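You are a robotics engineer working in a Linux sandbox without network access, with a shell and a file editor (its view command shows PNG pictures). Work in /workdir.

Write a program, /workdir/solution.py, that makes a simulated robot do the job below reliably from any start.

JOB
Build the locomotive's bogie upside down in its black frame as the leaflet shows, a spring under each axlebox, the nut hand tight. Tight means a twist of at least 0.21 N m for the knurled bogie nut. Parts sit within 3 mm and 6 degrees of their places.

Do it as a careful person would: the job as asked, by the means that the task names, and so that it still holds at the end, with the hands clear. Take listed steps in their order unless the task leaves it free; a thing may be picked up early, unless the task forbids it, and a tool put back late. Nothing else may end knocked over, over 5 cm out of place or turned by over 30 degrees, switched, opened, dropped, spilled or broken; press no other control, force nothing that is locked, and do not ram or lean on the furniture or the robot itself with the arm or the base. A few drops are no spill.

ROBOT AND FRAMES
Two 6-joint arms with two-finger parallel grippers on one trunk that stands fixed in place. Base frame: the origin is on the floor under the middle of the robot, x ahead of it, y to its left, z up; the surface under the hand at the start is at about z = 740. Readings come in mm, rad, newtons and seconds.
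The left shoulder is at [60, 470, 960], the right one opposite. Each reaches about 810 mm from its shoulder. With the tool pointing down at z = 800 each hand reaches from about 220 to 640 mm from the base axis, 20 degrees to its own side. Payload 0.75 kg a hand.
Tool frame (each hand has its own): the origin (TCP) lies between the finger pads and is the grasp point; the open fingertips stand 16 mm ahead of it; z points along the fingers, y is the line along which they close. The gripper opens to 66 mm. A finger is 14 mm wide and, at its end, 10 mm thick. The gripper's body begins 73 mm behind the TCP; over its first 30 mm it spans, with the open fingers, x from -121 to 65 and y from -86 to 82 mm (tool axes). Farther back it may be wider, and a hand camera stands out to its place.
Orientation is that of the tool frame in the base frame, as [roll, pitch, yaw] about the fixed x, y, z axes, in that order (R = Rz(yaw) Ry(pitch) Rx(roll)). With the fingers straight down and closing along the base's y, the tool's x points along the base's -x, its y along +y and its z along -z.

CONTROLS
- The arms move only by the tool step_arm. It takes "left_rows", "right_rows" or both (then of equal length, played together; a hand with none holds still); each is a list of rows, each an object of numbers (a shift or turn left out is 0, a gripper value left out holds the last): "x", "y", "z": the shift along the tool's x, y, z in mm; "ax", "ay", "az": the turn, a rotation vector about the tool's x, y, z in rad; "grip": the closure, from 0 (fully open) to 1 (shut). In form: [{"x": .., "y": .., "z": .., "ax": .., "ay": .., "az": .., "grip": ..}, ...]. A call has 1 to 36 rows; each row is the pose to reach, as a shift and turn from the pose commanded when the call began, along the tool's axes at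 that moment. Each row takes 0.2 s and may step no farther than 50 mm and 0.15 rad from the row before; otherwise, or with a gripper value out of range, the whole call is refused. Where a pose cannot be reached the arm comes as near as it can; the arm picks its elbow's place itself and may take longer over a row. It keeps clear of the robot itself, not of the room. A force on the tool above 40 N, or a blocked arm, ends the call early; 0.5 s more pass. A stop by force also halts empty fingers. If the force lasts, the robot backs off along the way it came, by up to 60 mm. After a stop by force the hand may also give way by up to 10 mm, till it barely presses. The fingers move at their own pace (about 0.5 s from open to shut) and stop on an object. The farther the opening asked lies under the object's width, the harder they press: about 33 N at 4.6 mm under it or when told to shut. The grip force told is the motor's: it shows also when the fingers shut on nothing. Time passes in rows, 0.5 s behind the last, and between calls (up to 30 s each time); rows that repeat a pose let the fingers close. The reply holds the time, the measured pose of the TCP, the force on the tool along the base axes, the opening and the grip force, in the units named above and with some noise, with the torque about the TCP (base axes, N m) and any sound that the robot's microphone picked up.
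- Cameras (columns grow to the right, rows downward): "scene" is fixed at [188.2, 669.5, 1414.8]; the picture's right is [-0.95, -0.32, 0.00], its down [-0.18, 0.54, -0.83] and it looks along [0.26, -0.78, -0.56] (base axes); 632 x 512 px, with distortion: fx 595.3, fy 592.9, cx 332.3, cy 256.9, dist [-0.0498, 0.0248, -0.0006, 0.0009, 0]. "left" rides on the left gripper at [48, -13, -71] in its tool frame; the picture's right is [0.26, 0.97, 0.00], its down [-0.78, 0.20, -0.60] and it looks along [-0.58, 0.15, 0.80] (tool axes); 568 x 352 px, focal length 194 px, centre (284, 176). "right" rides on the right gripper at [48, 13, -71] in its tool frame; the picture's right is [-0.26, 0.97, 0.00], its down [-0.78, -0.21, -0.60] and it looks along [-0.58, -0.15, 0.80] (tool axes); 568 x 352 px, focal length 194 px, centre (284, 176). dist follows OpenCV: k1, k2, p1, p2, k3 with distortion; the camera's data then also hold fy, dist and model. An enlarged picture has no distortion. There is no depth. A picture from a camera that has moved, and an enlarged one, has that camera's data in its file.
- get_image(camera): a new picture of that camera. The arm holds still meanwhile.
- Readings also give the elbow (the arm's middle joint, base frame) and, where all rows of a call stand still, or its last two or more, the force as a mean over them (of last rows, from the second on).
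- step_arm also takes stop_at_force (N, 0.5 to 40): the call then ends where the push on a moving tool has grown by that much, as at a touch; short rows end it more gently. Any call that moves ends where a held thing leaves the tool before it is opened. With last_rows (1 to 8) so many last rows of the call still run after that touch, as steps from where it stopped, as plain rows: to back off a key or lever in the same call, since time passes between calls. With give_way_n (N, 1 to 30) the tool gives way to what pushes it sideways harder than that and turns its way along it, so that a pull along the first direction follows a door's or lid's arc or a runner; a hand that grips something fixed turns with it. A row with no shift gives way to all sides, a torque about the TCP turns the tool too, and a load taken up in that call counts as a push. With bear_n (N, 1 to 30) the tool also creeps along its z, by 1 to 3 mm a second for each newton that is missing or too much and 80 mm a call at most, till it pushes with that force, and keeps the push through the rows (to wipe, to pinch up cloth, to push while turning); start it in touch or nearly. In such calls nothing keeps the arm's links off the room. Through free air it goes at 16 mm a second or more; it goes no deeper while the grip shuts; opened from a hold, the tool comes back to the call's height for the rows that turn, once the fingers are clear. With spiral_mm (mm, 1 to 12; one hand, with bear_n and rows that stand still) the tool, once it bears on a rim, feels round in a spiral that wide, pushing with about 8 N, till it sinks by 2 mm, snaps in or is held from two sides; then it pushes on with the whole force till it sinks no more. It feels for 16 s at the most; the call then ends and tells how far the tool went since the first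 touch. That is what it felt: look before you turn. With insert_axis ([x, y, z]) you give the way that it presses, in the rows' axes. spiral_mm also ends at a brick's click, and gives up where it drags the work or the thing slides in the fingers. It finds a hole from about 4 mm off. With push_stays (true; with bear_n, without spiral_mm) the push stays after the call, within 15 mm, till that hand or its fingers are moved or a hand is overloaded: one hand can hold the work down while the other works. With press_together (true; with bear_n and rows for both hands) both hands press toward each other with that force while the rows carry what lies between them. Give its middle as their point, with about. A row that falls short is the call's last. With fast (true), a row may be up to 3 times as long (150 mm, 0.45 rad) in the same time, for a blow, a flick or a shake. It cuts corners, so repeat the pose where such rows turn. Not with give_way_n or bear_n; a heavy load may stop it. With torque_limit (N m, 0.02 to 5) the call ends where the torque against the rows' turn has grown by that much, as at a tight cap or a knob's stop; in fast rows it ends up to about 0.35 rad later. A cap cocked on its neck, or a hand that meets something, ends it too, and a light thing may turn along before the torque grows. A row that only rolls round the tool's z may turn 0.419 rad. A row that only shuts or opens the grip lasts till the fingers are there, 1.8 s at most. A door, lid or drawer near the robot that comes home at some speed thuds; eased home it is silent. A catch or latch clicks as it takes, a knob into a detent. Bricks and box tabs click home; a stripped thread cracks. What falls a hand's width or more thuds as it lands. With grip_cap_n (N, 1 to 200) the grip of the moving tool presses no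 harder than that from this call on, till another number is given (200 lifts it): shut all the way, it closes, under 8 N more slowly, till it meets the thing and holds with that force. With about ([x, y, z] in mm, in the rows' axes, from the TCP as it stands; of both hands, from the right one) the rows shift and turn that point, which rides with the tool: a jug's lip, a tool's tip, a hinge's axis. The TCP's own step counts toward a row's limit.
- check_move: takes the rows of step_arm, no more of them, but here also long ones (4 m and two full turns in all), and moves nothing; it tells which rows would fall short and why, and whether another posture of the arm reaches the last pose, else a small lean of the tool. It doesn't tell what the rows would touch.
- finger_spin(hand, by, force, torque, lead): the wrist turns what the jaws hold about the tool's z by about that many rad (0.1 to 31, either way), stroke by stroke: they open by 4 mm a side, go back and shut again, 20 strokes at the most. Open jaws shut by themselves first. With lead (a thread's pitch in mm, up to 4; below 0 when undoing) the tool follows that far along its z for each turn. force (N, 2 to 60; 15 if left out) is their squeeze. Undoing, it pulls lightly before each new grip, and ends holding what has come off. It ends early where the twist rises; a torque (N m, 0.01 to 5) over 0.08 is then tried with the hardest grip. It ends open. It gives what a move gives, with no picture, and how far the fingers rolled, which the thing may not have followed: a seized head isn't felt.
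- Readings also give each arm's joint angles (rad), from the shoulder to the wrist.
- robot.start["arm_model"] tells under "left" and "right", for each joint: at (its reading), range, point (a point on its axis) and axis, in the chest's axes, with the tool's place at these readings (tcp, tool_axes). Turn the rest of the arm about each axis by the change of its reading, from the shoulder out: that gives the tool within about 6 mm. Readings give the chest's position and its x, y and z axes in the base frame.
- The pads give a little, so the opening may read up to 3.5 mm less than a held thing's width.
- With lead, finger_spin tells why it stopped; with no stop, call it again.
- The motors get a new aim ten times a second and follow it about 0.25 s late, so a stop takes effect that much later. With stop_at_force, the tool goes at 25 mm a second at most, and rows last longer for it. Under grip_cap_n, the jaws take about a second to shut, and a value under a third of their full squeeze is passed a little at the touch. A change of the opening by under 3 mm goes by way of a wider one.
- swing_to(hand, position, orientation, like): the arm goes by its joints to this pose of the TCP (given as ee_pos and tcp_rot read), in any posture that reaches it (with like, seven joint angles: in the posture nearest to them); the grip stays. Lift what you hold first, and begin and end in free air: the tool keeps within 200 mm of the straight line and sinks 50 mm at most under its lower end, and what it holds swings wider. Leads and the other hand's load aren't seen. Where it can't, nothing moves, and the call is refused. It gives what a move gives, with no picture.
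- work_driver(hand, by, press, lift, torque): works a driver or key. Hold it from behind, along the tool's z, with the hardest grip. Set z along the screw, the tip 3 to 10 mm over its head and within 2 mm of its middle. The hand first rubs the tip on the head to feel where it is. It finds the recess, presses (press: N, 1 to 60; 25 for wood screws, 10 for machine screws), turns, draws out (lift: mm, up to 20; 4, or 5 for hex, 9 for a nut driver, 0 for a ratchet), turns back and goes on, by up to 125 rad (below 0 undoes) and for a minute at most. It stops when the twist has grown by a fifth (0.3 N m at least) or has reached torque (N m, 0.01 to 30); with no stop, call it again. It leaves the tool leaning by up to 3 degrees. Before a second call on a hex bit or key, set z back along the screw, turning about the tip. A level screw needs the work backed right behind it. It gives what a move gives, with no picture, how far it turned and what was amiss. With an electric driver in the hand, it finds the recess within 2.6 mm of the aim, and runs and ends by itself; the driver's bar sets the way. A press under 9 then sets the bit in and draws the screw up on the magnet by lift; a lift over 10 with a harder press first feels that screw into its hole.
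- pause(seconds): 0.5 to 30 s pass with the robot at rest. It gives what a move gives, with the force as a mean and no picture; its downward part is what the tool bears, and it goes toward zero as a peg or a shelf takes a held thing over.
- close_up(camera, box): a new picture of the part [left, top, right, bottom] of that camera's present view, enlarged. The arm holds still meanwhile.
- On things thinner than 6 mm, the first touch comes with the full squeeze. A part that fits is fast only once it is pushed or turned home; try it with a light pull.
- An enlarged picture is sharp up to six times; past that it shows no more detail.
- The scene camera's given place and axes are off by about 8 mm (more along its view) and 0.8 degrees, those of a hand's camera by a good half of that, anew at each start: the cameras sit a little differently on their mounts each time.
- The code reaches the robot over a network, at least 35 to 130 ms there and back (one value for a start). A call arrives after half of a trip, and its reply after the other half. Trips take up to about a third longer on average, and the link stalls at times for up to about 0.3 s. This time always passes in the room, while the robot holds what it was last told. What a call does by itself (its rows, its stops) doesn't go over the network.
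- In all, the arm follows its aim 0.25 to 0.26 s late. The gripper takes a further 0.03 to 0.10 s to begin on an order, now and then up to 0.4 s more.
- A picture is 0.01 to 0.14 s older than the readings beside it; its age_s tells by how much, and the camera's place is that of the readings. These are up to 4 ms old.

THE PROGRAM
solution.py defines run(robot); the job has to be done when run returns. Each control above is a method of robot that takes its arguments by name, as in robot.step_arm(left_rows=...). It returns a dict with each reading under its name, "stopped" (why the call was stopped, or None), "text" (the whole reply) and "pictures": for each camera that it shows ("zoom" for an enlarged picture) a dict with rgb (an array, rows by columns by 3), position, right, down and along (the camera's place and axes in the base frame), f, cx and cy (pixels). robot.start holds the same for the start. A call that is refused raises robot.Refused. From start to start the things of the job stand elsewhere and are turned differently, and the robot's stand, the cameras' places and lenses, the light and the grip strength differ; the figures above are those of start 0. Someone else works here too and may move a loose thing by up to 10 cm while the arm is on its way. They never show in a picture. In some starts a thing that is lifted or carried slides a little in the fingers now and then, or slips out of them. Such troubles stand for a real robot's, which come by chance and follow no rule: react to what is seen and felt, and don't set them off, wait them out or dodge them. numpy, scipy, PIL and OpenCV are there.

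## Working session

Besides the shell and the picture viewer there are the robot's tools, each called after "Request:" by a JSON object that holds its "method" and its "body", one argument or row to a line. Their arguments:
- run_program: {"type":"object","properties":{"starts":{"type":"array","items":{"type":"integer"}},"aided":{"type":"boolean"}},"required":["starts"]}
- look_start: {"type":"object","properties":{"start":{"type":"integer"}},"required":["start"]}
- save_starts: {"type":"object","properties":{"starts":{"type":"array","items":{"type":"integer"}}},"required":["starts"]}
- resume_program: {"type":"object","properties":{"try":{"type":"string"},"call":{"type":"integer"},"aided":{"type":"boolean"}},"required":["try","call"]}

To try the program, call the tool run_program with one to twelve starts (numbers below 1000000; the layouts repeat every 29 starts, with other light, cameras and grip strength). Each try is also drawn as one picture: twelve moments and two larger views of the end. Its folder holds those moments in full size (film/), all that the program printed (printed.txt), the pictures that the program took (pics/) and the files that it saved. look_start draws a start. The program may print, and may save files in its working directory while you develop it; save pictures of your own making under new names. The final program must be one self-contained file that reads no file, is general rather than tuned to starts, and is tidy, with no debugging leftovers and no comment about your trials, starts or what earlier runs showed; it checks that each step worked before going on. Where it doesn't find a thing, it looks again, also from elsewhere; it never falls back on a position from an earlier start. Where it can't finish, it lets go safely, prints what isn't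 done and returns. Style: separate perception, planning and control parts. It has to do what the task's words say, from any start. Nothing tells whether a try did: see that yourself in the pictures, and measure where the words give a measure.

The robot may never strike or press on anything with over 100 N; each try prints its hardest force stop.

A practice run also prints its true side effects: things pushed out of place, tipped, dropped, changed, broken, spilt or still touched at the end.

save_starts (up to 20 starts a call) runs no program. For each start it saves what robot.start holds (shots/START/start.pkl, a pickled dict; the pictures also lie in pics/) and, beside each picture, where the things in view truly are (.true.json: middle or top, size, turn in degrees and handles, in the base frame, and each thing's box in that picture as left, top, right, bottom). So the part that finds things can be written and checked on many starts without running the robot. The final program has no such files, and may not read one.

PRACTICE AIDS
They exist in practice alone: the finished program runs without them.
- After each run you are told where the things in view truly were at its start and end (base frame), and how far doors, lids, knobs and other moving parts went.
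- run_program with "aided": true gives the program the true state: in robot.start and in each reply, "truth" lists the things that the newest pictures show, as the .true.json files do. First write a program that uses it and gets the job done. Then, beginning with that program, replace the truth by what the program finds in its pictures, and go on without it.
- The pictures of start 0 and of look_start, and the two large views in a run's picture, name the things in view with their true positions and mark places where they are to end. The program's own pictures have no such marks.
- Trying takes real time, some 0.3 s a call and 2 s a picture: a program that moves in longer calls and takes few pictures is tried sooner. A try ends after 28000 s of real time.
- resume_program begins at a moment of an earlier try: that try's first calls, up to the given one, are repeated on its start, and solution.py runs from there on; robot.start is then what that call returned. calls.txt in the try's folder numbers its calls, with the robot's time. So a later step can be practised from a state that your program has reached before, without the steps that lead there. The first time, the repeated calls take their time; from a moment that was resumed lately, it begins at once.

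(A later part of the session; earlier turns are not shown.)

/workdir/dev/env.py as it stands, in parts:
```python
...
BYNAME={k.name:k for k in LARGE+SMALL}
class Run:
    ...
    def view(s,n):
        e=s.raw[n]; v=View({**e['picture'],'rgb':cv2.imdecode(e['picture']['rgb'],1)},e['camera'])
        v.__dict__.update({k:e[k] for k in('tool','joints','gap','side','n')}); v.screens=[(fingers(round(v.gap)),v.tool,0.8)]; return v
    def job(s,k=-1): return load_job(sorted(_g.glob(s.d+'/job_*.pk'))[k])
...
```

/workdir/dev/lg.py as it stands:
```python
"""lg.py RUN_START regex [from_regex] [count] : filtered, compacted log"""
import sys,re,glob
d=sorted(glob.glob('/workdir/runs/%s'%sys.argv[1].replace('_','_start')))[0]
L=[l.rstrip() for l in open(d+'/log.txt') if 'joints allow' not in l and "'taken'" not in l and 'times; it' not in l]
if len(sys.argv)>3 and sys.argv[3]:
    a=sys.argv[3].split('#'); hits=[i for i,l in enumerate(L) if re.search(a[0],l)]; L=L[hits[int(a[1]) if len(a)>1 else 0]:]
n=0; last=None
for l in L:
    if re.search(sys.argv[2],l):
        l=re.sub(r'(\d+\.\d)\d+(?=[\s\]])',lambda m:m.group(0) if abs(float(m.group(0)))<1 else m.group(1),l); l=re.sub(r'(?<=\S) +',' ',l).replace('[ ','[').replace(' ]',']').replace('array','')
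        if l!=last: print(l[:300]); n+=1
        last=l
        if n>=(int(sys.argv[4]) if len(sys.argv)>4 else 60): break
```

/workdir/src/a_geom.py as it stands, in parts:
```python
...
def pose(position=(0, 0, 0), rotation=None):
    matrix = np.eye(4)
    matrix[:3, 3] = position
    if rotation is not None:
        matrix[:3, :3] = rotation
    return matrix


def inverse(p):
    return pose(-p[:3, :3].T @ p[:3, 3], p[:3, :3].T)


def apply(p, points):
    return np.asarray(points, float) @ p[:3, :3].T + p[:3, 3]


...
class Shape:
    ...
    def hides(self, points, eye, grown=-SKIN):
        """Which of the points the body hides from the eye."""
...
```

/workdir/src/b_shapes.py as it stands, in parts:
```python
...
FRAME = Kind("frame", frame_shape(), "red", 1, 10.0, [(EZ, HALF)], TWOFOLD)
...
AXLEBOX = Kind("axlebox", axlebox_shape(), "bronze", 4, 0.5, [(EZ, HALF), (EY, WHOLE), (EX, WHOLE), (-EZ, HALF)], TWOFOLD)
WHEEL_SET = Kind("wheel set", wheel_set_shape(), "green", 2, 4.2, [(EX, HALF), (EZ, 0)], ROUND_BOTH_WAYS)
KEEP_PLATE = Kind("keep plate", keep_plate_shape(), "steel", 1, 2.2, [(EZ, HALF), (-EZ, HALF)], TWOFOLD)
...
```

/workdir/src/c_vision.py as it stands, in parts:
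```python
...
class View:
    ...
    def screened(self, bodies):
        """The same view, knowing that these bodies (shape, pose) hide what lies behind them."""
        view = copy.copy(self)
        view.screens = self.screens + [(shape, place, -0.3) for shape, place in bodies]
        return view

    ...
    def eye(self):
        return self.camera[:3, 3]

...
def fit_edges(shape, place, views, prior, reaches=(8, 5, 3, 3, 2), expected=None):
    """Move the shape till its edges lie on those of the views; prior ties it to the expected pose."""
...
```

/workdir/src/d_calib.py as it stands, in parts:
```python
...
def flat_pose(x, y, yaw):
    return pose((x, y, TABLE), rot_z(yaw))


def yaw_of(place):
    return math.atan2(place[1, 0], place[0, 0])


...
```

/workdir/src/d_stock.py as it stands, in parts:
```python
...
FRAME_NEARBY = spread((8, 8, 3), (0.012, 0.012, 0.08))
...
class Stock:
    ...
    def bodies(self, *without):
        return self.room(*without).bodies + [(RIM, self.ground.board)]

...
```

```bash
cd /workdir; grep -n "^def \|^class " src/a_geom.py src/c_vision.py src/d_scene.py | cut -c1-170; sed -n '/^def line/,/^$/p' src/a_geom.py; sed -n '/^def fit_edges/,/^def /p' src/c_vision.py; sed -n '/^class Part/,$p' src/d_scene.py
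```

```text
src/a_geom.py:21:def vec(*values):
src/a_geom.py:25:def norm(v):
src/a_geom.py:29:def unit(v):
src/a_geom.py:34:def turn(rotvec):
src/a_geom.py:38:def turn_of(matrix):
src/a_geom.py:42:def rot_x(a):
src/a_geom.py:47:def rot_y(a):
src/a_geom.py:52:def rot_z(a):
src/a_geom.py:57:def pose(position=(0, 0, 0), rotation=None):
src/a_geom.py:65:def inverse(p):
src/a_geom.py:69:def apply(p, points):
src/a_geom.py:73:def shifted(p, shift):
src/a_geom.py:77:def nudged(p, step):
src/a_geom.py:82:def difference(a, b):
src/a_geom.py:87:def blend(a, b, share):
src/a_geom.py:91:def angle_between(a, b):
src/a_geom.py:95:def swing(a, b):
src/a_geom.py:103:def wrap(angle):
src/a_geom.py:107:def circle(radius, count):
src/a_geom.py:112:def corners(low, high):
src/a_geom.py:117:class Shape:
src/c_vision.py:5:class View:
src/c_vision.py:126:def spread(shift, angle):
src/c_vision.py:131:class Fit:
src/c_vision.py:139:def fit_edges(shape, place, views, prior, reaches=(8, 5, 3, 3, 2), expected=None):
src/c_vision.py:168:def slide_search(shape, place, view, reach, most=300):
src/c_vision.py:190:def edge_maps(view, count=12):
src/d_scene.py:10:def at(grid, points):
src/d_scene.py:16:def disc(radius):
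src/d_scene.py:20:def patches(mask, least):
src/d_scene.py:28:def closed(mask, radius):
src/d_scene.py:32:def silhouettes(view, bodies, margin=0):
src/d_scene.py:44:def own_fingers(view):
src/d_scene.py:51:class Ground:
src/d_scene.py:148:class Part:
src/d_scene.py:181:def levelled(kind, place):
src/d_scene.py:186:def fit_lying(kind, place, view, ground):
src/d_scene.py:203:def best_slides(shape, guesses, view, reach, count):
src/d_scene.py:211:def find_large(kind, view, ground, explained):
src/d_scene.py:226:def spots_of(kind, view, ground, explained):
src/d_scene.py:243:def overlap(kind, place, view, mask, explained):
src/d_scene.py:252:def recognise(kind, view, spot, ground, bodies, known=None):
def fit_edges(shape, place, views, prior, reaches=(8, 5, 3, 3, 2), expected=None):
    """Move the shape till its edges lie on those of the views; prior ties it to the expected pose."""
    expected = place if expected is None else expected
    score, count, information = 0.0, 0, np.zeros((6, 6))
    for reach in reaches:
        rates, offsets, weights = [np.zeros((0, 6))], [np.zeros(0)], [np.zeros(0)]
        for view in views:
            points, pixels, normals = view.edges_of(shape, place)
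            if len(points):
                offset, weight = view.nearest_edges(pixels, normals, reach)
                rate = view.pixel_rates(points, normals)
                rates.append(np.c_[rate, np.cross(points - place[:3, 3], rate)])
                offsets.append(offset)
                weights.append(weight)
        rates, offsets, weights = np.vstack(rates), np.concatenate(offsets), np.concatenate(weights)
        if len(offsets) < 8:
            return Fit(place, 0.0, 0, information)
        pull, step = prior @ difference(expected, place), np.zeros(6)
        for width in (0.6 * reach, 0.45 * reach, 0.35 * reach):
            robust = weights / (1 + ((offsets - rates @ step) / width) ** 2) ** 2
            weighted = rates * (robust / (1.5 * max(width, 1.0)) ** 2)[:, None]
            information = weighted.T @ rates
            step = np.linalg.solve(information + prior, weighted.T @ offsets + pull)
        place = nudged(place, step)
        score = float(np.mean(weights * np.exp(-0.5 * ((offsets - rates @ step) / 1.2) ** 2)))
        count = len(offsets)
    return Fit(place, score, count, information)


def slide_search(shape, place, view, reach, most=300):
class Part:
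    """One thing on the table, with its latest fit."""

    def __init__(self, kind, fit):
        self.kind, self.pose, self.score = kind, fit.pose, fit.score
        self.seat, self.failed_picks = None, []

    @property
    def margin(self):
        return self.score - SURE[self.kind]

    @property
    def body(self):
        return self.kind.shape, self.pose

    @property
    def middle(self):
        return self.pose[:3, 3]

    @property
    def box(self):
        return apply(self.pose, self.kind.shape.box_corners + 6 * np.sign(self.kind.shape.box_corners))

    @property
    def surroundings(self):
        reach = 1.3 * self.kind.shape.radius + 14
        return self.middle + corners((-reach, -reach, 0), (reach, reach, 0))


LYING_FLAT, LEANING = spread((15, 15, 0.1), (0.003, 0.003, 0.3)), spread((15, 15, 0.3), 0.25)
ANY_POSE = spread((15, 15, 6), 0.25)


def levelled(kind, place):
    up = place[:3, :3] @ kind.rest_of(place)[1]
    return pose(place[:3, 3], swing(up, EZ) @ place[:3, :3])


def fit_lying(kind, place, view, ground):
    """Fit the part as lying flat, or as leaning where the ground and the picture speak for that."""
    shape = kind.shape
    if kind is WHEEL_SET:
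        return fit_edges(shape, place, [view], ANY_POSE, (5, 4, 3, 3, 2, 2))
    flat = Fit(levelled(kind, place), 0.0, 0)
    for reaches in ((5, 4), (3, 2, 2)):
        flat = fit_edges(shape, ground.lay(kind, flat.pose, view.eye), [view], LYING_FLAT, reaches)
    flat.flat = True
    if kind is FRAME or ground.is_even(kind, flat.pose):
        return flat
    leaning = Fit(place, 0.0, 0)
    for reaches in ((5, 4), (3, 3), (2, 2)):
        leaning = fit_edges(shape, ground.lay(kind, leaning.pose, view.eye), [view], LEANING, reaches)
    return leaning if leaning.score > flat.score + 0.05 and kind.rest_of(leaning.pose)[2] > rad(4) else flat


def best_slides(shape, guesses, view, reach, count):
    """The guesses that the view bears out best, when each may be off by reach (mm)."""
    pixels = reach * view.scale_at(guesses[0][:3, 3])
    slid = [slide_search(shape, guess, view, pixels, 120) for guess in guesses]
    usual = np.percentile([fit.count for fit in slid], 80) + 1
    return sorted(slid, key=lambda fit: -fit.score * min(1.0, fit.count / usual) ** 0.5)[:count]


def find_large(kind, view, ground, explained):
    """Fits of a frame, wheel set or keep plate at the unexplained patches of its colour."""
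    least, height, anchors, score, count = {FRAME: (90, 18, (0 * EX, 88 * EX, -88 * EX), 0.62, 900),
                                            WHEEL_SET: (45, 45, (47 * EZ, -47 * EZ), 0.5, 550),
                                            KEEP_PLATE: (600, 22, (0 * EX,), 0.68, 700)}[kind]
    axes = [kind.lying(kind.rests[0][0], yaw) for yaw in np.arange(0, HALF, rad(9))]
    for pixel in patches(closed(ground.pixels_of(kind.material, view) & ~explained, 1), least)[1][:8]:
        spot = view.on_level(pixel, TABLE + height)
        if at(ground.open, spot) and norm(spot - view.eye) < 520 and ground.beyond_board(spot) < 420:
            slid = best_slides(kind.shape, [pose(spot - a @ anchor, a) for a in axes for anchor in anchors], view, 25, 2)
            fit = max((fit_lying(kind, guess.pose, view, ground) for guess in slid), key=lambda fit: fit.score)
            if fit.score > score and fit.count > count:
                yield fit


def spots_of(kind, view, ground, explained):
    """Places on the table where the view shows an island of the kind's material, of about its size."""
    scale = view.scale_at(view.on_level(view.size / 2, TABLE))
    mask, size = ground.pixels_of(kind.material, view), 0.42 * kind.shape.radius * scale
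    expanse = patches(mask, 12 * (kind.shape.radius * scale) ** 2)[0] if kind.material == "steel" else np.zeros_like(mask)
    mask = (mask & ~explained).astype(np.float32)
    density = cv2.GaussianBlur(mask * ~expanse, (0, 0), size) - 1.3 * cv2.blur(mask, (round(11 * size),) * 2)
    spots = []
    while density.max() > 0.2:
        v, u = np.unravel_index(density.argmax(), density.shape)
        cv2.circle(density, (int(u), int(v)), round(3 * size), 0, -1)
        spot = view.on_level(vec(u, v), TABLE + 14)
        if at(ground.open, spot) and ground.beyond_board(spot) < 380:
            spots.append(spot)
    return spots


def overlap(kind, place, view, mask, explained):
    """How well the part's outline and the pixels of its material agree, from 0 to 1."""
    inside = silhouettes(view, [(kind.shape, place)])
    scale = view.scale_at(place[:3, 3])
    around = cv2.dilate(inside.astype(np.uint8), disc(4 * scale)) > cv2.dilate(inside.astype(np.uint8), disc(0.6 * scale))
    shown = inside & (mask | ~explained)
    return float((mask & inside).sum() / (shown.sum() + (around & mask & ~explained).sum() + 0.2 * (inside & ~shown).sum() + 1))


def recognise(kind, view, spot, ground, bodies, known=None):
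    """The likeliest pose of a small part near the spot; its score weighs edges and colour.

    A pose that was known before, and the usual ways of lying, win over others that fit as well.
    """
    size = kind.shape.radius
    view = view.screened([body for body in bodies if body[0] is not RIM])
    coarse, fine = view.cut(spot, 2 * size + 8, size / 36), view.cut(spot, 2 * size + 8, size / 64)
    explained = silhouettes(fine, bodies + own_fingers(view), 1)
    mask = closed(ground.pixels_of(kind.material, fine), 0.8 * fine.scale_at(spot))
    hinge = np.cross(EZ, ground.downhill(spot))

    def judged(guess):
        start = fit_edges(kind.shape, ground.lay(kind, guess, view.eye), [coarse], LEANING, (4, 3)).pose
        fit = fit_lying(kind, start, fine, ground)
        fit.score *= min(1.0, fit.count / (0.6 * len(kind.shape.outline(apply(inverse(fit.pose), view.eye))[0])))
        fit.parts = fit.score, overlap(kind, fit.pose, fine, mask, explained)  # DEV
        fit.score = math.sqrt(fit.score * overlap(kind, fit.pose, fine, mask, explained))
        return fit

    def merit(fit):
        familiar = known is not None and norm(difference(aligned(kind, fit.pose, known), known)[3:]) < rad(12)
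        return fit.score + 0.02 * fit.flat + 0.04 * familiar - 0.05 * (kind.rest_of(fit.pose)[0] > 1)

    rounds = [(kind.rests[:1], (0,)), (kind.rests[1:], (0,))]
    if abs(ground.beyond_board(spot)) < size + 10:
        rounds.insert(1, (kind.rests[:1], (0.3, 0.55, 0.8)))
    best = Fit(pose(spot), 0.0, 0)
    if known is not None:
        best = max(judged(known), judged(best_slides(kind.shape, [known], coarse, 0.6 * size, 1)[0].pose), key=merit)
    for rests, tilts in rounds:
        if best.flat and best.score > 0.85:
            break
        guesses = [ground.lay(kind, pose(spot, turn(tilt * hinge) @ kind.lying(up, yaw)), view.eye)
                   for tilt in tilts for up, span in rests for yaw in np.arange(0, span + 0.01, rad(12.5))]
        for slid in best_slides(kind.shape, guesses, coarse, 0.6 * size + 3, 3) if guesses else ():
            best = max(best, judged(slid.pose), key=merit)
    return best
```

```bash
cd /workdir; sed -n '/^def line/,/^$/p' src/e_kin.py src/f_room.py; python3 dev/lg.py 039_10 'PLAN|frame' | cut -c1-110; python3 dev/lg.py 020_10 ' frame' | awk '{print $2,$3,$NF}' | tr '\n' ';'
```

```text
def line(a, b, step=6.0):
    """Poses along the straight way from a to b."""
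    way = difference(b, a)
    count = 1 + int(max(norm(way[:3]) / step, norm(way[3:]) / 0.05))
    return [nudged(a, way * k / count) for k in range(1, count + 1)]

PLAN wheel set right seat [549.0 63.4 791.4] [476.3 -344.7 784.9] cost 5.7 lean [49.3 22.8] 13.0 27.0 22.0 [-0
  frame 0.77 667 [-0.97 0.15 -0.1 0.36 0.17 0.] z 741.41
  frame 0.75 648 [-0.11 0.12 0.01 -0.03 0.03 -0.03] z 741.42
  frame 0.78 673 [0.04 -0.12 -0.39 -0.12 0.01 -0.01] z 741.03
  frame 0.73 1126 [-0.14 0.4 0.65 0.32 -0.04 -0.07] z 741.68
  SEATED wheel set 0.65 563 [-0.21 0.93 -2.8 0.39 -0. 0.4] true [475.4 -344.9 784.] tilt 34 in frame [-60.3 -1
PLAN wheel set left table [614.6 224.8 779.1] [448. 48. 788.6] cost 3.0 lean [23.2 26.8] 13.0 27.0 22.0 [-0. 0
PLAN wheel set right seat [446.5 49.7 788.6] [594.0 -361.2 785.2] cost 2.7 lean [33.2 21.1] 13.0 27.0 22.0 [0.
  frame 0.48 205 [-2.5 1.4 -1.4 0.31 -0.01 0.94] z 740.22
  frame 0.53 273 [2.8 -1.0 0.52 -0.32 -0.36 -0.82] z 740.75
  frame 0.7 250 [0.41 -0.35 0.04 0.06 -0.03 -0.] z 740.79
  frame 0.75 824 [-0.3 -0.38 0.96 -0.08 0.23 0.17] z 741.75
  SEATED wheel set 0.74 520 [0. 0.03 -2.5 0.16 0. -1.1] true [594.3 -360.3 784.] tilt 11 in frame [59.5 0.29 4
PLAN keep plate right seat [528.5 -50.9 764.0] [534.9 -353.1 797.7] cost 2.2 lean [30.1 29.8] 44.0 58.0 53.0 [
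  frame 0.75 312 [-0.63 -0.47 -1.0 -0.67 -0.24 -0.16] z 740.71
  frame 0.75 334 [-0.38 -0.2 -0.1 0.12 -0.09 0.] z 740.61
  frame 0.69 765 [0.55 0.47 3.0 0.09 0.73 0.08] z 743.68
  SEATED keep plate 0.8 839 [-0.25 -0.09 -1.5 -0.51 0.57 0.12] true [535.3 -353.1 796.] tilt 0 in frame [0.14 
PLAN washer right seat [390.1 -47.3 760.0] [534.9 -352.8 810.1] cost 0.84 lean [0.07 0.42] 22.6 36.6 31.6 [0. 
  frame 0.71 296 [0.87 0.48 -1.2 0.37 -0.04 -0.18] z 742.41
  frame 0.74 334 [-0.08 0.09 0.39 0. 0.02 0.] z 742.81
  frame 0.72 311 [0.14 0.25 1.0 0.27 -0.76 0.01] z 743.87
  frame 0.71 390 [-2.0 -1. 0.9 -0.54 1.2 0.25] z 744.77
  SEATED washer 0.86 131 [-0.32 -0.08 -1.2 -0.63 -0.13 -0.] true [534.3 -352.1 802.] tilt 0 in frame [-0.99 -0
PLAN nut right table [345.3 -104.0 752.4] [448. -208. 749.] cost 1.0 lean [19.2 30.] 27.8 41.8 36.8 [-1.5 0. 1
PLAN nut right seat [447.5 -207.0 749.] [534.4 -353.0 824.7] cost 0.22 lean [0. 0.73] 27.8 41.8 36.8 [0. 0. 11
  frame 0.65 247 [2.0 0.67 -2.5 0.29 -0.47 -0.14] z 742.24
  frame 0.71 282 [-0.07 -0.02 -0.16 0.12 0.43 -0.12] z 742.08
  frame 0.74 539 [1.4 -0.22 -0.42 -0.27 -0.77 0.07] z 741.66
  SEATED nut 0.95 142 [0.04 0.16 -1.6 -0.04 -0.72 -0.] true [535.3 -352.1 813.] tilt 0 in frame [0. -0. 73.]
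0.76 377 741.1;0.77 1066 741.51;axlebox 0.63 39.];
```

```bash
cd /workdir; sed -n '117,$p' src/a_geom.py; sed -n '5,125p' src/c_vision.py
```

```text
class Shape:
    """A rigid thing made of convex solids, with the edges that a camera sees on it."""

    SKIN = 0.25

    def __init__(self, spacing):
        self.spacing = spacing
        self.hulls, self.planes, self.barrels = [], [], []
        self.points, self.tangents = np.zeros((0, 3)), np.zeros((0, 3))

    def line(self, a, b):
        a, b = np.asarray(a, float), np.asarray(b, float)
        count = max(1, round(norm(b - a) / self.spacing))
        self.curve(a + np.outer((np.arange(count) + 0.5) / count, b - a), np.tile(b - a, (count, 1)))

    def curve(self, points, tangents):
        self.points = np.vstack([self.points, points])
        self.tangents = np.vstack([self.tangents, unit(tangents)])

    def ring(self, radius, place):
        points = circle(radius, max(12, round(2 * math.pi * radius / self.spacing)))
        self.curve(apply(place, points), np.cross(EZ, points) @ place[:3, :3].T)

    def solid(self, points, edges=True):
        hull = ConvexHull(points)
        self.hulls.append(hull.points[hull.vertices])
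        self.planes.append(np.unique(hull.equations.round(6), axis=0))
        for face, neighbours in enumerate(hull.neighbors if edges else ()):
            for corner, other in enumerate(neighbours):
                if other > face and hull.equations[face, :3] @ hull.equations[other, :3] < 0.95:
                    self.line(*hull.points[np.delete(hull.simplices[face], corner)])

    def box(self, low, high, edges=True):
        self.solid(corners(low, high), edges)

    def lathe(self, profile, place=np.eye(4), rings=None):
        """A convex body of revolution about the z of place; profile lists (radius, z)."""
        self.solid(apply(place, np.vstack([circle(r, 16) + z * EZ for r, z in profile])), edges=False)
        for index in range(len(profile)) if rings is None else rings:
            self.ring(profile[index][0], place @ pose(profile[index][1] * EZ))
        for (r0, z0), (r1, z1) in zip(profile, profile[1:]):
            count = round(abs(z1 - z0) / self.spacing)
            if count and abs(r1 - r0) < 0.2 * abs(z1 - z0):
                share = (np.arange(count) + 0.5) / count
                self.barrels.append((place, r0 + share * (r1 - r0), z0 + share * (z1 - z0)))

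    def finish(self):
        """Pack the solids and drop the edges that lie inside the body or flat in its surface."""
        self.plane_counts = np.array([len(p) for p in self.planes])
        self.packed = np.stack([np.resize(p, (self.plane_counts.max(), 4)) for p in self.planes], 1).astype(np.float32)
        self.middles = np.array([hull.mean(0) for hull in self.hulls])
        self.radii = np.array([np.linalg.norm(hull - hull.mean(0), axis=1).max() for hull in self.hulls])
        self.vertices = np.vstack(self.hulls)
        self.low, self.high = self.vertices.min(0), self.vertices.max(0)
        self.box_corners, self.radius = corners(self.low, self.high), np.linalg.norm(self.vertices, axis=1).max()
        side = unit(np.cross(self.tangents, vec(0.31, 0.53, 0.79)))
        other = np.cross(self.tangents, side)
        filled = sum((self.distance(self.points + 0.2 * (c * side + s * other)) < 0).astype(int)
                     for c, s, _ in circle(1.0, 24))
        straight = np.abs(self.tangents).max(1) > 0.9999
        keep = (filled < 23) & ~(straight & (abs(filled - 12) <= 1))
        self.points, self.tangents = self.points[keep], self.tangents[keep]
        return self

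    def heights(self, points, chosen=slice(None)):
        """Each point's height over each plane of each chosen solid, as [plane, solid, point]."""
        planes = self.packed[:self.plane_counts[chosen].max(), chosen]
        flat = planes.reshape(-1, 4)
        return (flat[:, :3] @ np.asarray(points, np.float32).T + flat[:, 3:]).reshape(*planes.shape[:2], -1)

    def distance(self, points):
        """A lower bound of each point's distance from the body (below zero inside)."""
        return self.heights(points).max(0).min(0)

    def hides(self, points, eye, grown=-SKIN):
        """Which of the points the body hides from the eye."""
        rays, offsets = unit(points - eye), self.middles - eye
        apart = np.arccos(np.clip((rays @ unit(offsets).T).max(0, initial=-1), -1, 1))
        chosen = apart < np.arcsin(np.minimum((self.radii + 1) / np.linalg.norm(offsets, axis=1), 1)) + 0.01
        if not chosen.any():
            return np.zeros(len(points), bool)
        start = self.heights(points, chosen) - grown
        slope = self.heights([eye], chosen) - grown - start
        with np.errstate(divide="ignore", invalid="ignore"):
            share = -start / slope
        enter = np.where(slope < 0, share, 0).max(0)
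        leave = np.where(slope >= 0, share, 1).min(0)
        return (np.minimum(leave, 1) > np.maximum(enter, 0)).any(0)

    def outline(self, eye):
        """Points and tangents of the edges and contours seen from the eye (own axes)."""
        points, tangents = [self.points], [self.tangents]
        for place, radii, heights in self.barrels:
            local = place[:3, :3].T @ (eye - place[:3, 3])
            reach, bearing = math.hypot(local[0], local[1]), math.atan2(local[1], local[0])
            if reach > 1.05 * radii.max():
                for a in (bearing + np.arccos(radii / reach), bearing - np.arccos(radii / reach)):
                    points.append(apply(place, np.c_[radii * np.cos(a), radii * np.sin(a), heights]))
                    tangents.append(np.tile(place[:3, 2], (len(radii), 1)))
        points, tangents = np.vstack(points), np.vstack(tangents)
        seen = ~self.hides(points, eye)
        return points[seen], tangents[seen]
class View:
    """One picture, with the pose of its camera (x right, y down, z ahead)."""

    def __init__(self, picture, camera):
        self.f, self.centre = picture["f"], vec(picture["cx"], picture["cy"]) - 0.5
        self.camera, self.screens = camera, []
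        self.show(picture["rgb"])

    def show(self, rgb):
        self.rgb, self.size, self.maps = rgb, vec(rgb.shape[1], rgb.shape[0]), None
        self.tone = cv2.GaussianBlur(np.log(rgb.astype(np.float32) + 25), (0, 0), 0.9)

    def showing(self, image, blur):
        """The same view with the edges of another, single-channel image."""
        view = copy.copy(self)
        view.tone, view.maps = cv2.GaussianBlur(np.dstack([image] * 3).astype(np.float32), (0, 0), blur), None
        return view

    def cut(self, point, half, grain):
        """The part of the view within half (mm) of the point, at no less than grain (mm) a pixel."""
        scale = self.scale_at(point)
        low = np.clip(self.project(point) - half * scale, 0, self.size - 24).astype(int)
        high = np.clip(self.project(point) + half * scale, low + 24, self.size).astype(int)
        factor = min(1.0, 1 / (grain * scale))
        view = copy.copy(self)
        view.show(cv2.resize(self.rgb[low[1]:high[1], low[0]:high[0]], None, fx=factor, fy=factor, interpolation=cv2.INTER_AREA))
        view.f, view.centre = self.f * factor, (self.centre - low + 0.5) * factor - 0.5
        return view

    def screened(self, bodies):
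        """The same view, knowing that these bodies (shape, pose) hide what lies behind them."""
        view = copy.copy(self)
        view.screens = self.screens + [(shape, place, -0.3) for shape, place in bodies]
        return view

    def scale_at(self, point):
        return self.f / max(self.local(point)[2], 20.0)

    def chroma(self):
        """Each pixel's log ratios of red to green and of green to blue."""
        return -np.diff(np.log(cv2.GaussianBlur(self.rgb.astype(np.float32), (0, 0), 1.1) + 4), axis=2)

    @property
    def eye(self):
        return self.camera[:3, 3]

    def local(self, points):
        return (np.asarray(points, float) - self.eye) @ self.camera[:3, :3]

    def project(self, points):
        local = self.local(points)
        return self.centre + self.f * local[..., :2] / np.maximum(local[..., 2:], 1.0)

    def rays(self, pixels):
        flat = (np.asarray(pixels, float) - self.centre) / self.f
        return unit(np.concatenate([flat, np.ones(flat.shape[:-1] + (1,))], -1)) @ self.camera[:3, :3].T

    def on_level(self, pixels, height):
        rays = self.rays(pixels)
        return self.eye + rays * ((height - self.eye[2]) / np.minimum(rays[..., 2:], -1e-3))

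    def sees(self, points, border=3):
        """Which points lie in the picture and behind none of its screens (shape, pose, margin)."""
        pixels = self.project(points)
        seen = (self.local(points)[:, 2] > 5) & ((pixels > border) & (pixels < self.size - 1 - border)).all(1)
        for shape, place, margin in self.screens:
            if seen.any():
                back = inverse(place)
                seen[seen] = ~shape.hides(apply(back, points[seen]), apply(back, self.eye), margin)
        return seen

    def sample(self, image, pixels):
        grid = np.asarray(pixels, np.float32)
        return cv2.remap(image, grid[..., 0], grid[..., 1], cv2.INTER_LINEAR, borderMode=cv2.BORDER_REPLICATE)

    def edges_of(self, shape, place):
        """The shape's visible edge points: in space, in the picture, and their normals there."""
        points, tangents = shape.outline(apply(inverse(place), self.eye))
        points, tangents = apply(place, points), tangents @ place[:3, :3].T
        seen = self.sees(points)
        points, tangents = points[seen], tangents[seen]
        pixels = self.project(points)
        along = self.project(points + 0.1 * tangents) - pixels
        scale = 0.1 * self.f / self.local(points)[:, 2]
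        keep = np.linalg.norm(along, axis=1) > 0.3 * scale
        along = unit(along[keep])
        return points[keep], pixels[keep], np.c_[-along[:, 1], along[:, 0]]

    def contrast(self, pixels, normals, reach):
        """How strongly the picture changes across each edge point, at each offset within reach."""
        offsets = np.arange(-reach - 2, reach + 3)
        line = pixels[:, None] + offsets[None, :, None] * normals[:, None]
        along = 1.5 * np.c_[normals[:, 1], -normals[:, 0]][:, None]
        ahead, behind = self.sample(self.tone, line + along), self.sample(self.tone, line - along)
        profile = (ahead + behind + self.sample(self.tone, line)) / 3
        across = np.linalg.norm(profile[:, 2:] - profile[:, :-2], axis=2) / 2
        lengthwise = np.linalg.norm(ahead - behind, axis=2)[:, 1:-1] / 3
        return np.maximum(across - lengthwise, 0)

    def nearest_edges(self, pixels, normals, reach):
        """For each point, the offset of the likeliest edge along its normal and its weight."""
        strength = self.contrast(pixels, normals, reach)
        before, here, after = strength[:, :-2], strength[:, 1:-1], strength[:, 2:]
        offsets = np.arange(-reach, reach + 1)
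        weight = here ** 2 / (here ** 2 + EDGE_CONTRAST ** 2)
        merit = np.sqrt(here) * weight * (here >= before) * (here > after) * np.exp(-1.5 * (offsets / reach) ** 2)
        rows, best = np.arange(len(pixels)), merit.argmax(1)
        b, h, a = before[rows, best], here[rows, best], after[rows, best]
        fine = np.clip(0.5 * (a - b) / np.maximum(2 * h - a - b, 1e-6), -0.5, 0.5)
        return offsets[best] + fine, weight[rows, best] * (merit[rows, best] > 0)

    def pixel_rates(self, points, normals):
        """How each point's pixel moves along its normal as the point moves in space."""
        local = self.local(points)
        rates = np.c_[normals, -(normals * local[:, :2]).sum(1) / local[:, 2]] * (self.f / local[:, 2:])
        return rates @ self.camera[:3, :3].T


EDGE_CONTRAST = 0.03
```

```bash
cd /workdir; cat >> src/a_geom.py <<'EOF'


class Group:
    """Bodies (shape, pose) that a camera sees as one."""

    def __init__(self, bodies):
        self.bodies = bodies

    def outline(self, eye):
        outlines = []
        for index, (shape, place) in enumerate(self.bodies):
            points, tangents = shape.outline(apply(inverse(place), eye))
            points, tangents = apply(place, points), tangents @ place[:3, :3].T
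            for other, where in self.bodies[:index] + self.bodies[index + 1:]:
                seen = ~other.hides(apply(inverse(where), points), apply(inverse(where), eye))
                points, tangents = points[seen], tangents[seen]
            outlines.append(np.c_[points, tangents])
        return np.hsplit(np.vstack(outlines), 2)
EOF
cat > /tmp/t.py <<'EOF'
exec(open('/workdir/dev/env.py').read())
r=Run('039_10'); job=r.job(); st=job.stock; frame=st.frame
F=[f for f in r.fits if f[1]=='frame']
seats=job.seats
done=[8,8,8,9,9,9,9,10,10,10,11,11,11,11,12,12,12,13]
print(len(F))
for f,k in zip(F,done):
    v=r.view(f[0]); P=f[2]
    held=[g for g in r.fits if g[0]==f[0]-1 and g[1]!='frame']
    row=[]
    for riders in ((),(AXLEBOX,KEEP_PLATE),(AXLEBOX,KEEP_PLATE,WHEEL_SET)):
        body=Group([(FRAME.shape,np.eye(4))]+[(s.kind.shape,s.pose) for s in seats[:k] if s.kind in riders])
        scr=[(s.kind.shape,P@s.pose) for s in seats[:k] if s.kind not in riders]+[(BYNAME[g[1]].shape,g[2]) for g in held]
        t=time.time(); e=flat_pose(*P[:2,3],yaw_of(P))
        fit=fit_edges(body,e,[v.screened(scr)],FRAME_NEARBY,(7,5,3,2,2),e)
        row.append('%.2f %4d %s %.1f'%(fit.score,fit.count,(fit.pose[:3,3]-(535,-353,740)).round(1),np.degrees(yaw_of(fit.pose))))
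    print(k,' | '.join(row),'%.2f'%(time.time()-t))
EOF
python3 /tmp/t.py
```

```text
18
8 0.74  716 [-0.2 -0.1  1.5] 172.1 | 0.57 2187 [-0.4 -0.1  1.6] 172.0 | 0.57 2187 [-0.4 -0.1  1.6] 172.0 0.57
8 0.75  653 [-0.3 -0.2  1.3] 172.0 | 0.66 1618 [-0.2 -0.4  1.4] 171.9 | 0.66 1618 [-0.2 -0.4  1.4] 171.9 0.54
8 0.78  673 [-0.2 -0.2  0.9] 172.0 | 0.66 1693 [-0.1  0.1  1.3] 171.9 | 0.66 1693 [-0.1  0.1  1.3] 171.9 0.44
9 0.73 1127 [-0.3  0.2  1.7] 172.0 | 0.65 2937 [-0.4  0.2  1.2] 171.9 | 0.63 3495 [-0.3  0.1  0.9] 171.9 0.44
9 0.24  757 [-2.9  1.5  0.4] 172.9 | 0.22 1911 [-3.2  1.4 -0.1] 172.2 | 0.24 2053 [-3.2  1.5 -0.2] 172.2 0.40
9 0.38  339 [-0.2  0.7  0.7] 172.1 | 0.46  734 [0.1 0.9 0.9] 172.4 | 0.47  780 [0.  1.1 0.7] 172.6 0.39
9 0.52  346 [0.3 0.3 0.8] 172.0 | 0.50  711 [0.2 0.4 0.7] 172.0 | 0.49  741 [0.2 0.5 0.7] 172.0 0.36
10 0.75  816 [0.1 0.  1.8] 172.2 | 0.66 2036 [0.  0.2 1.2] 171.9 | 0.63 2879 [-0.1  0.2  0.6] 172.0 0.47
10 0.34  779 [-0.5 -0.5  0.7] 172.1 | 0.46 1844 [-0.6 -0.4  0.2] 172.0 | 0.36 2626 [-0.6 -0.4  0. ] 172.0 0.49
10 0.73  342 [-0.9 -0.6  0.7] 172.1 | 0.65 1307 [-0.9 -0.6  0.4] 172.0 | 0.64 1486 [-1.  -0.6  0.2] 172.0 0.50
11 0.74  670 [-0.3 -0.1  3.6] 172.2 | 0.66 2789 [-0.2 -0.1  2.9] 172.2 | 0.62 3598 [-0.2 -0.2  2.7] 172.2 0.67
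11 0.64  344 [0.5 0.2 2.4] 172.0 | 0.56 1324 [0.5 0.3 2.2] 172.0 | 0.52 1707 [0.7 0.2 1.2] 171.8 0.69
11 0.74  294 [0.5 0.3 2.9] 172.0 | 0.63 1170 [0.6 0.5 2.2] 172.2 | 0.60 1474 [0.7 0.4 1.6] 172.1 0.49
11 0.75  281 [0.5 0.5 4.3] 171.9 | 0.67 1042 [0.6 0.4 1.3] 172.1 | 0.60 1364 [0.9 0.3 0.8] 171.9 0.56
12 0.73  376 [-1.  -0.2  3.7] 172.2 | 0.66 1597 [-0.1  0.2  1.8] 172.2 | 0.61 2167 [-0.1  0.2  1.8] 172.3 0.55
12 0.51  347 [0.7 0.3 2.1] 172.1 | 0.48 1446 [0.6 0.5 2.4] 172.4 | 0.45 1847 [0.5 0.5 2.2] 172.3 0.65
12 0.71  285 [0.7 0.2 2.6] 172.0 | 0.62 1150 [0.8 0.3 1.9] 172.2 | 0.58 1417 [0.8 0.2 1.4] 172.2 0.57
13 0.74  546 [1.9 0.  1.7] 172.1 | 0.63 2295 [ 2. -0.  2.] 172.1 | 0.61 3018 [ 2.  -0.2  1.7] 172.1 0.58
```

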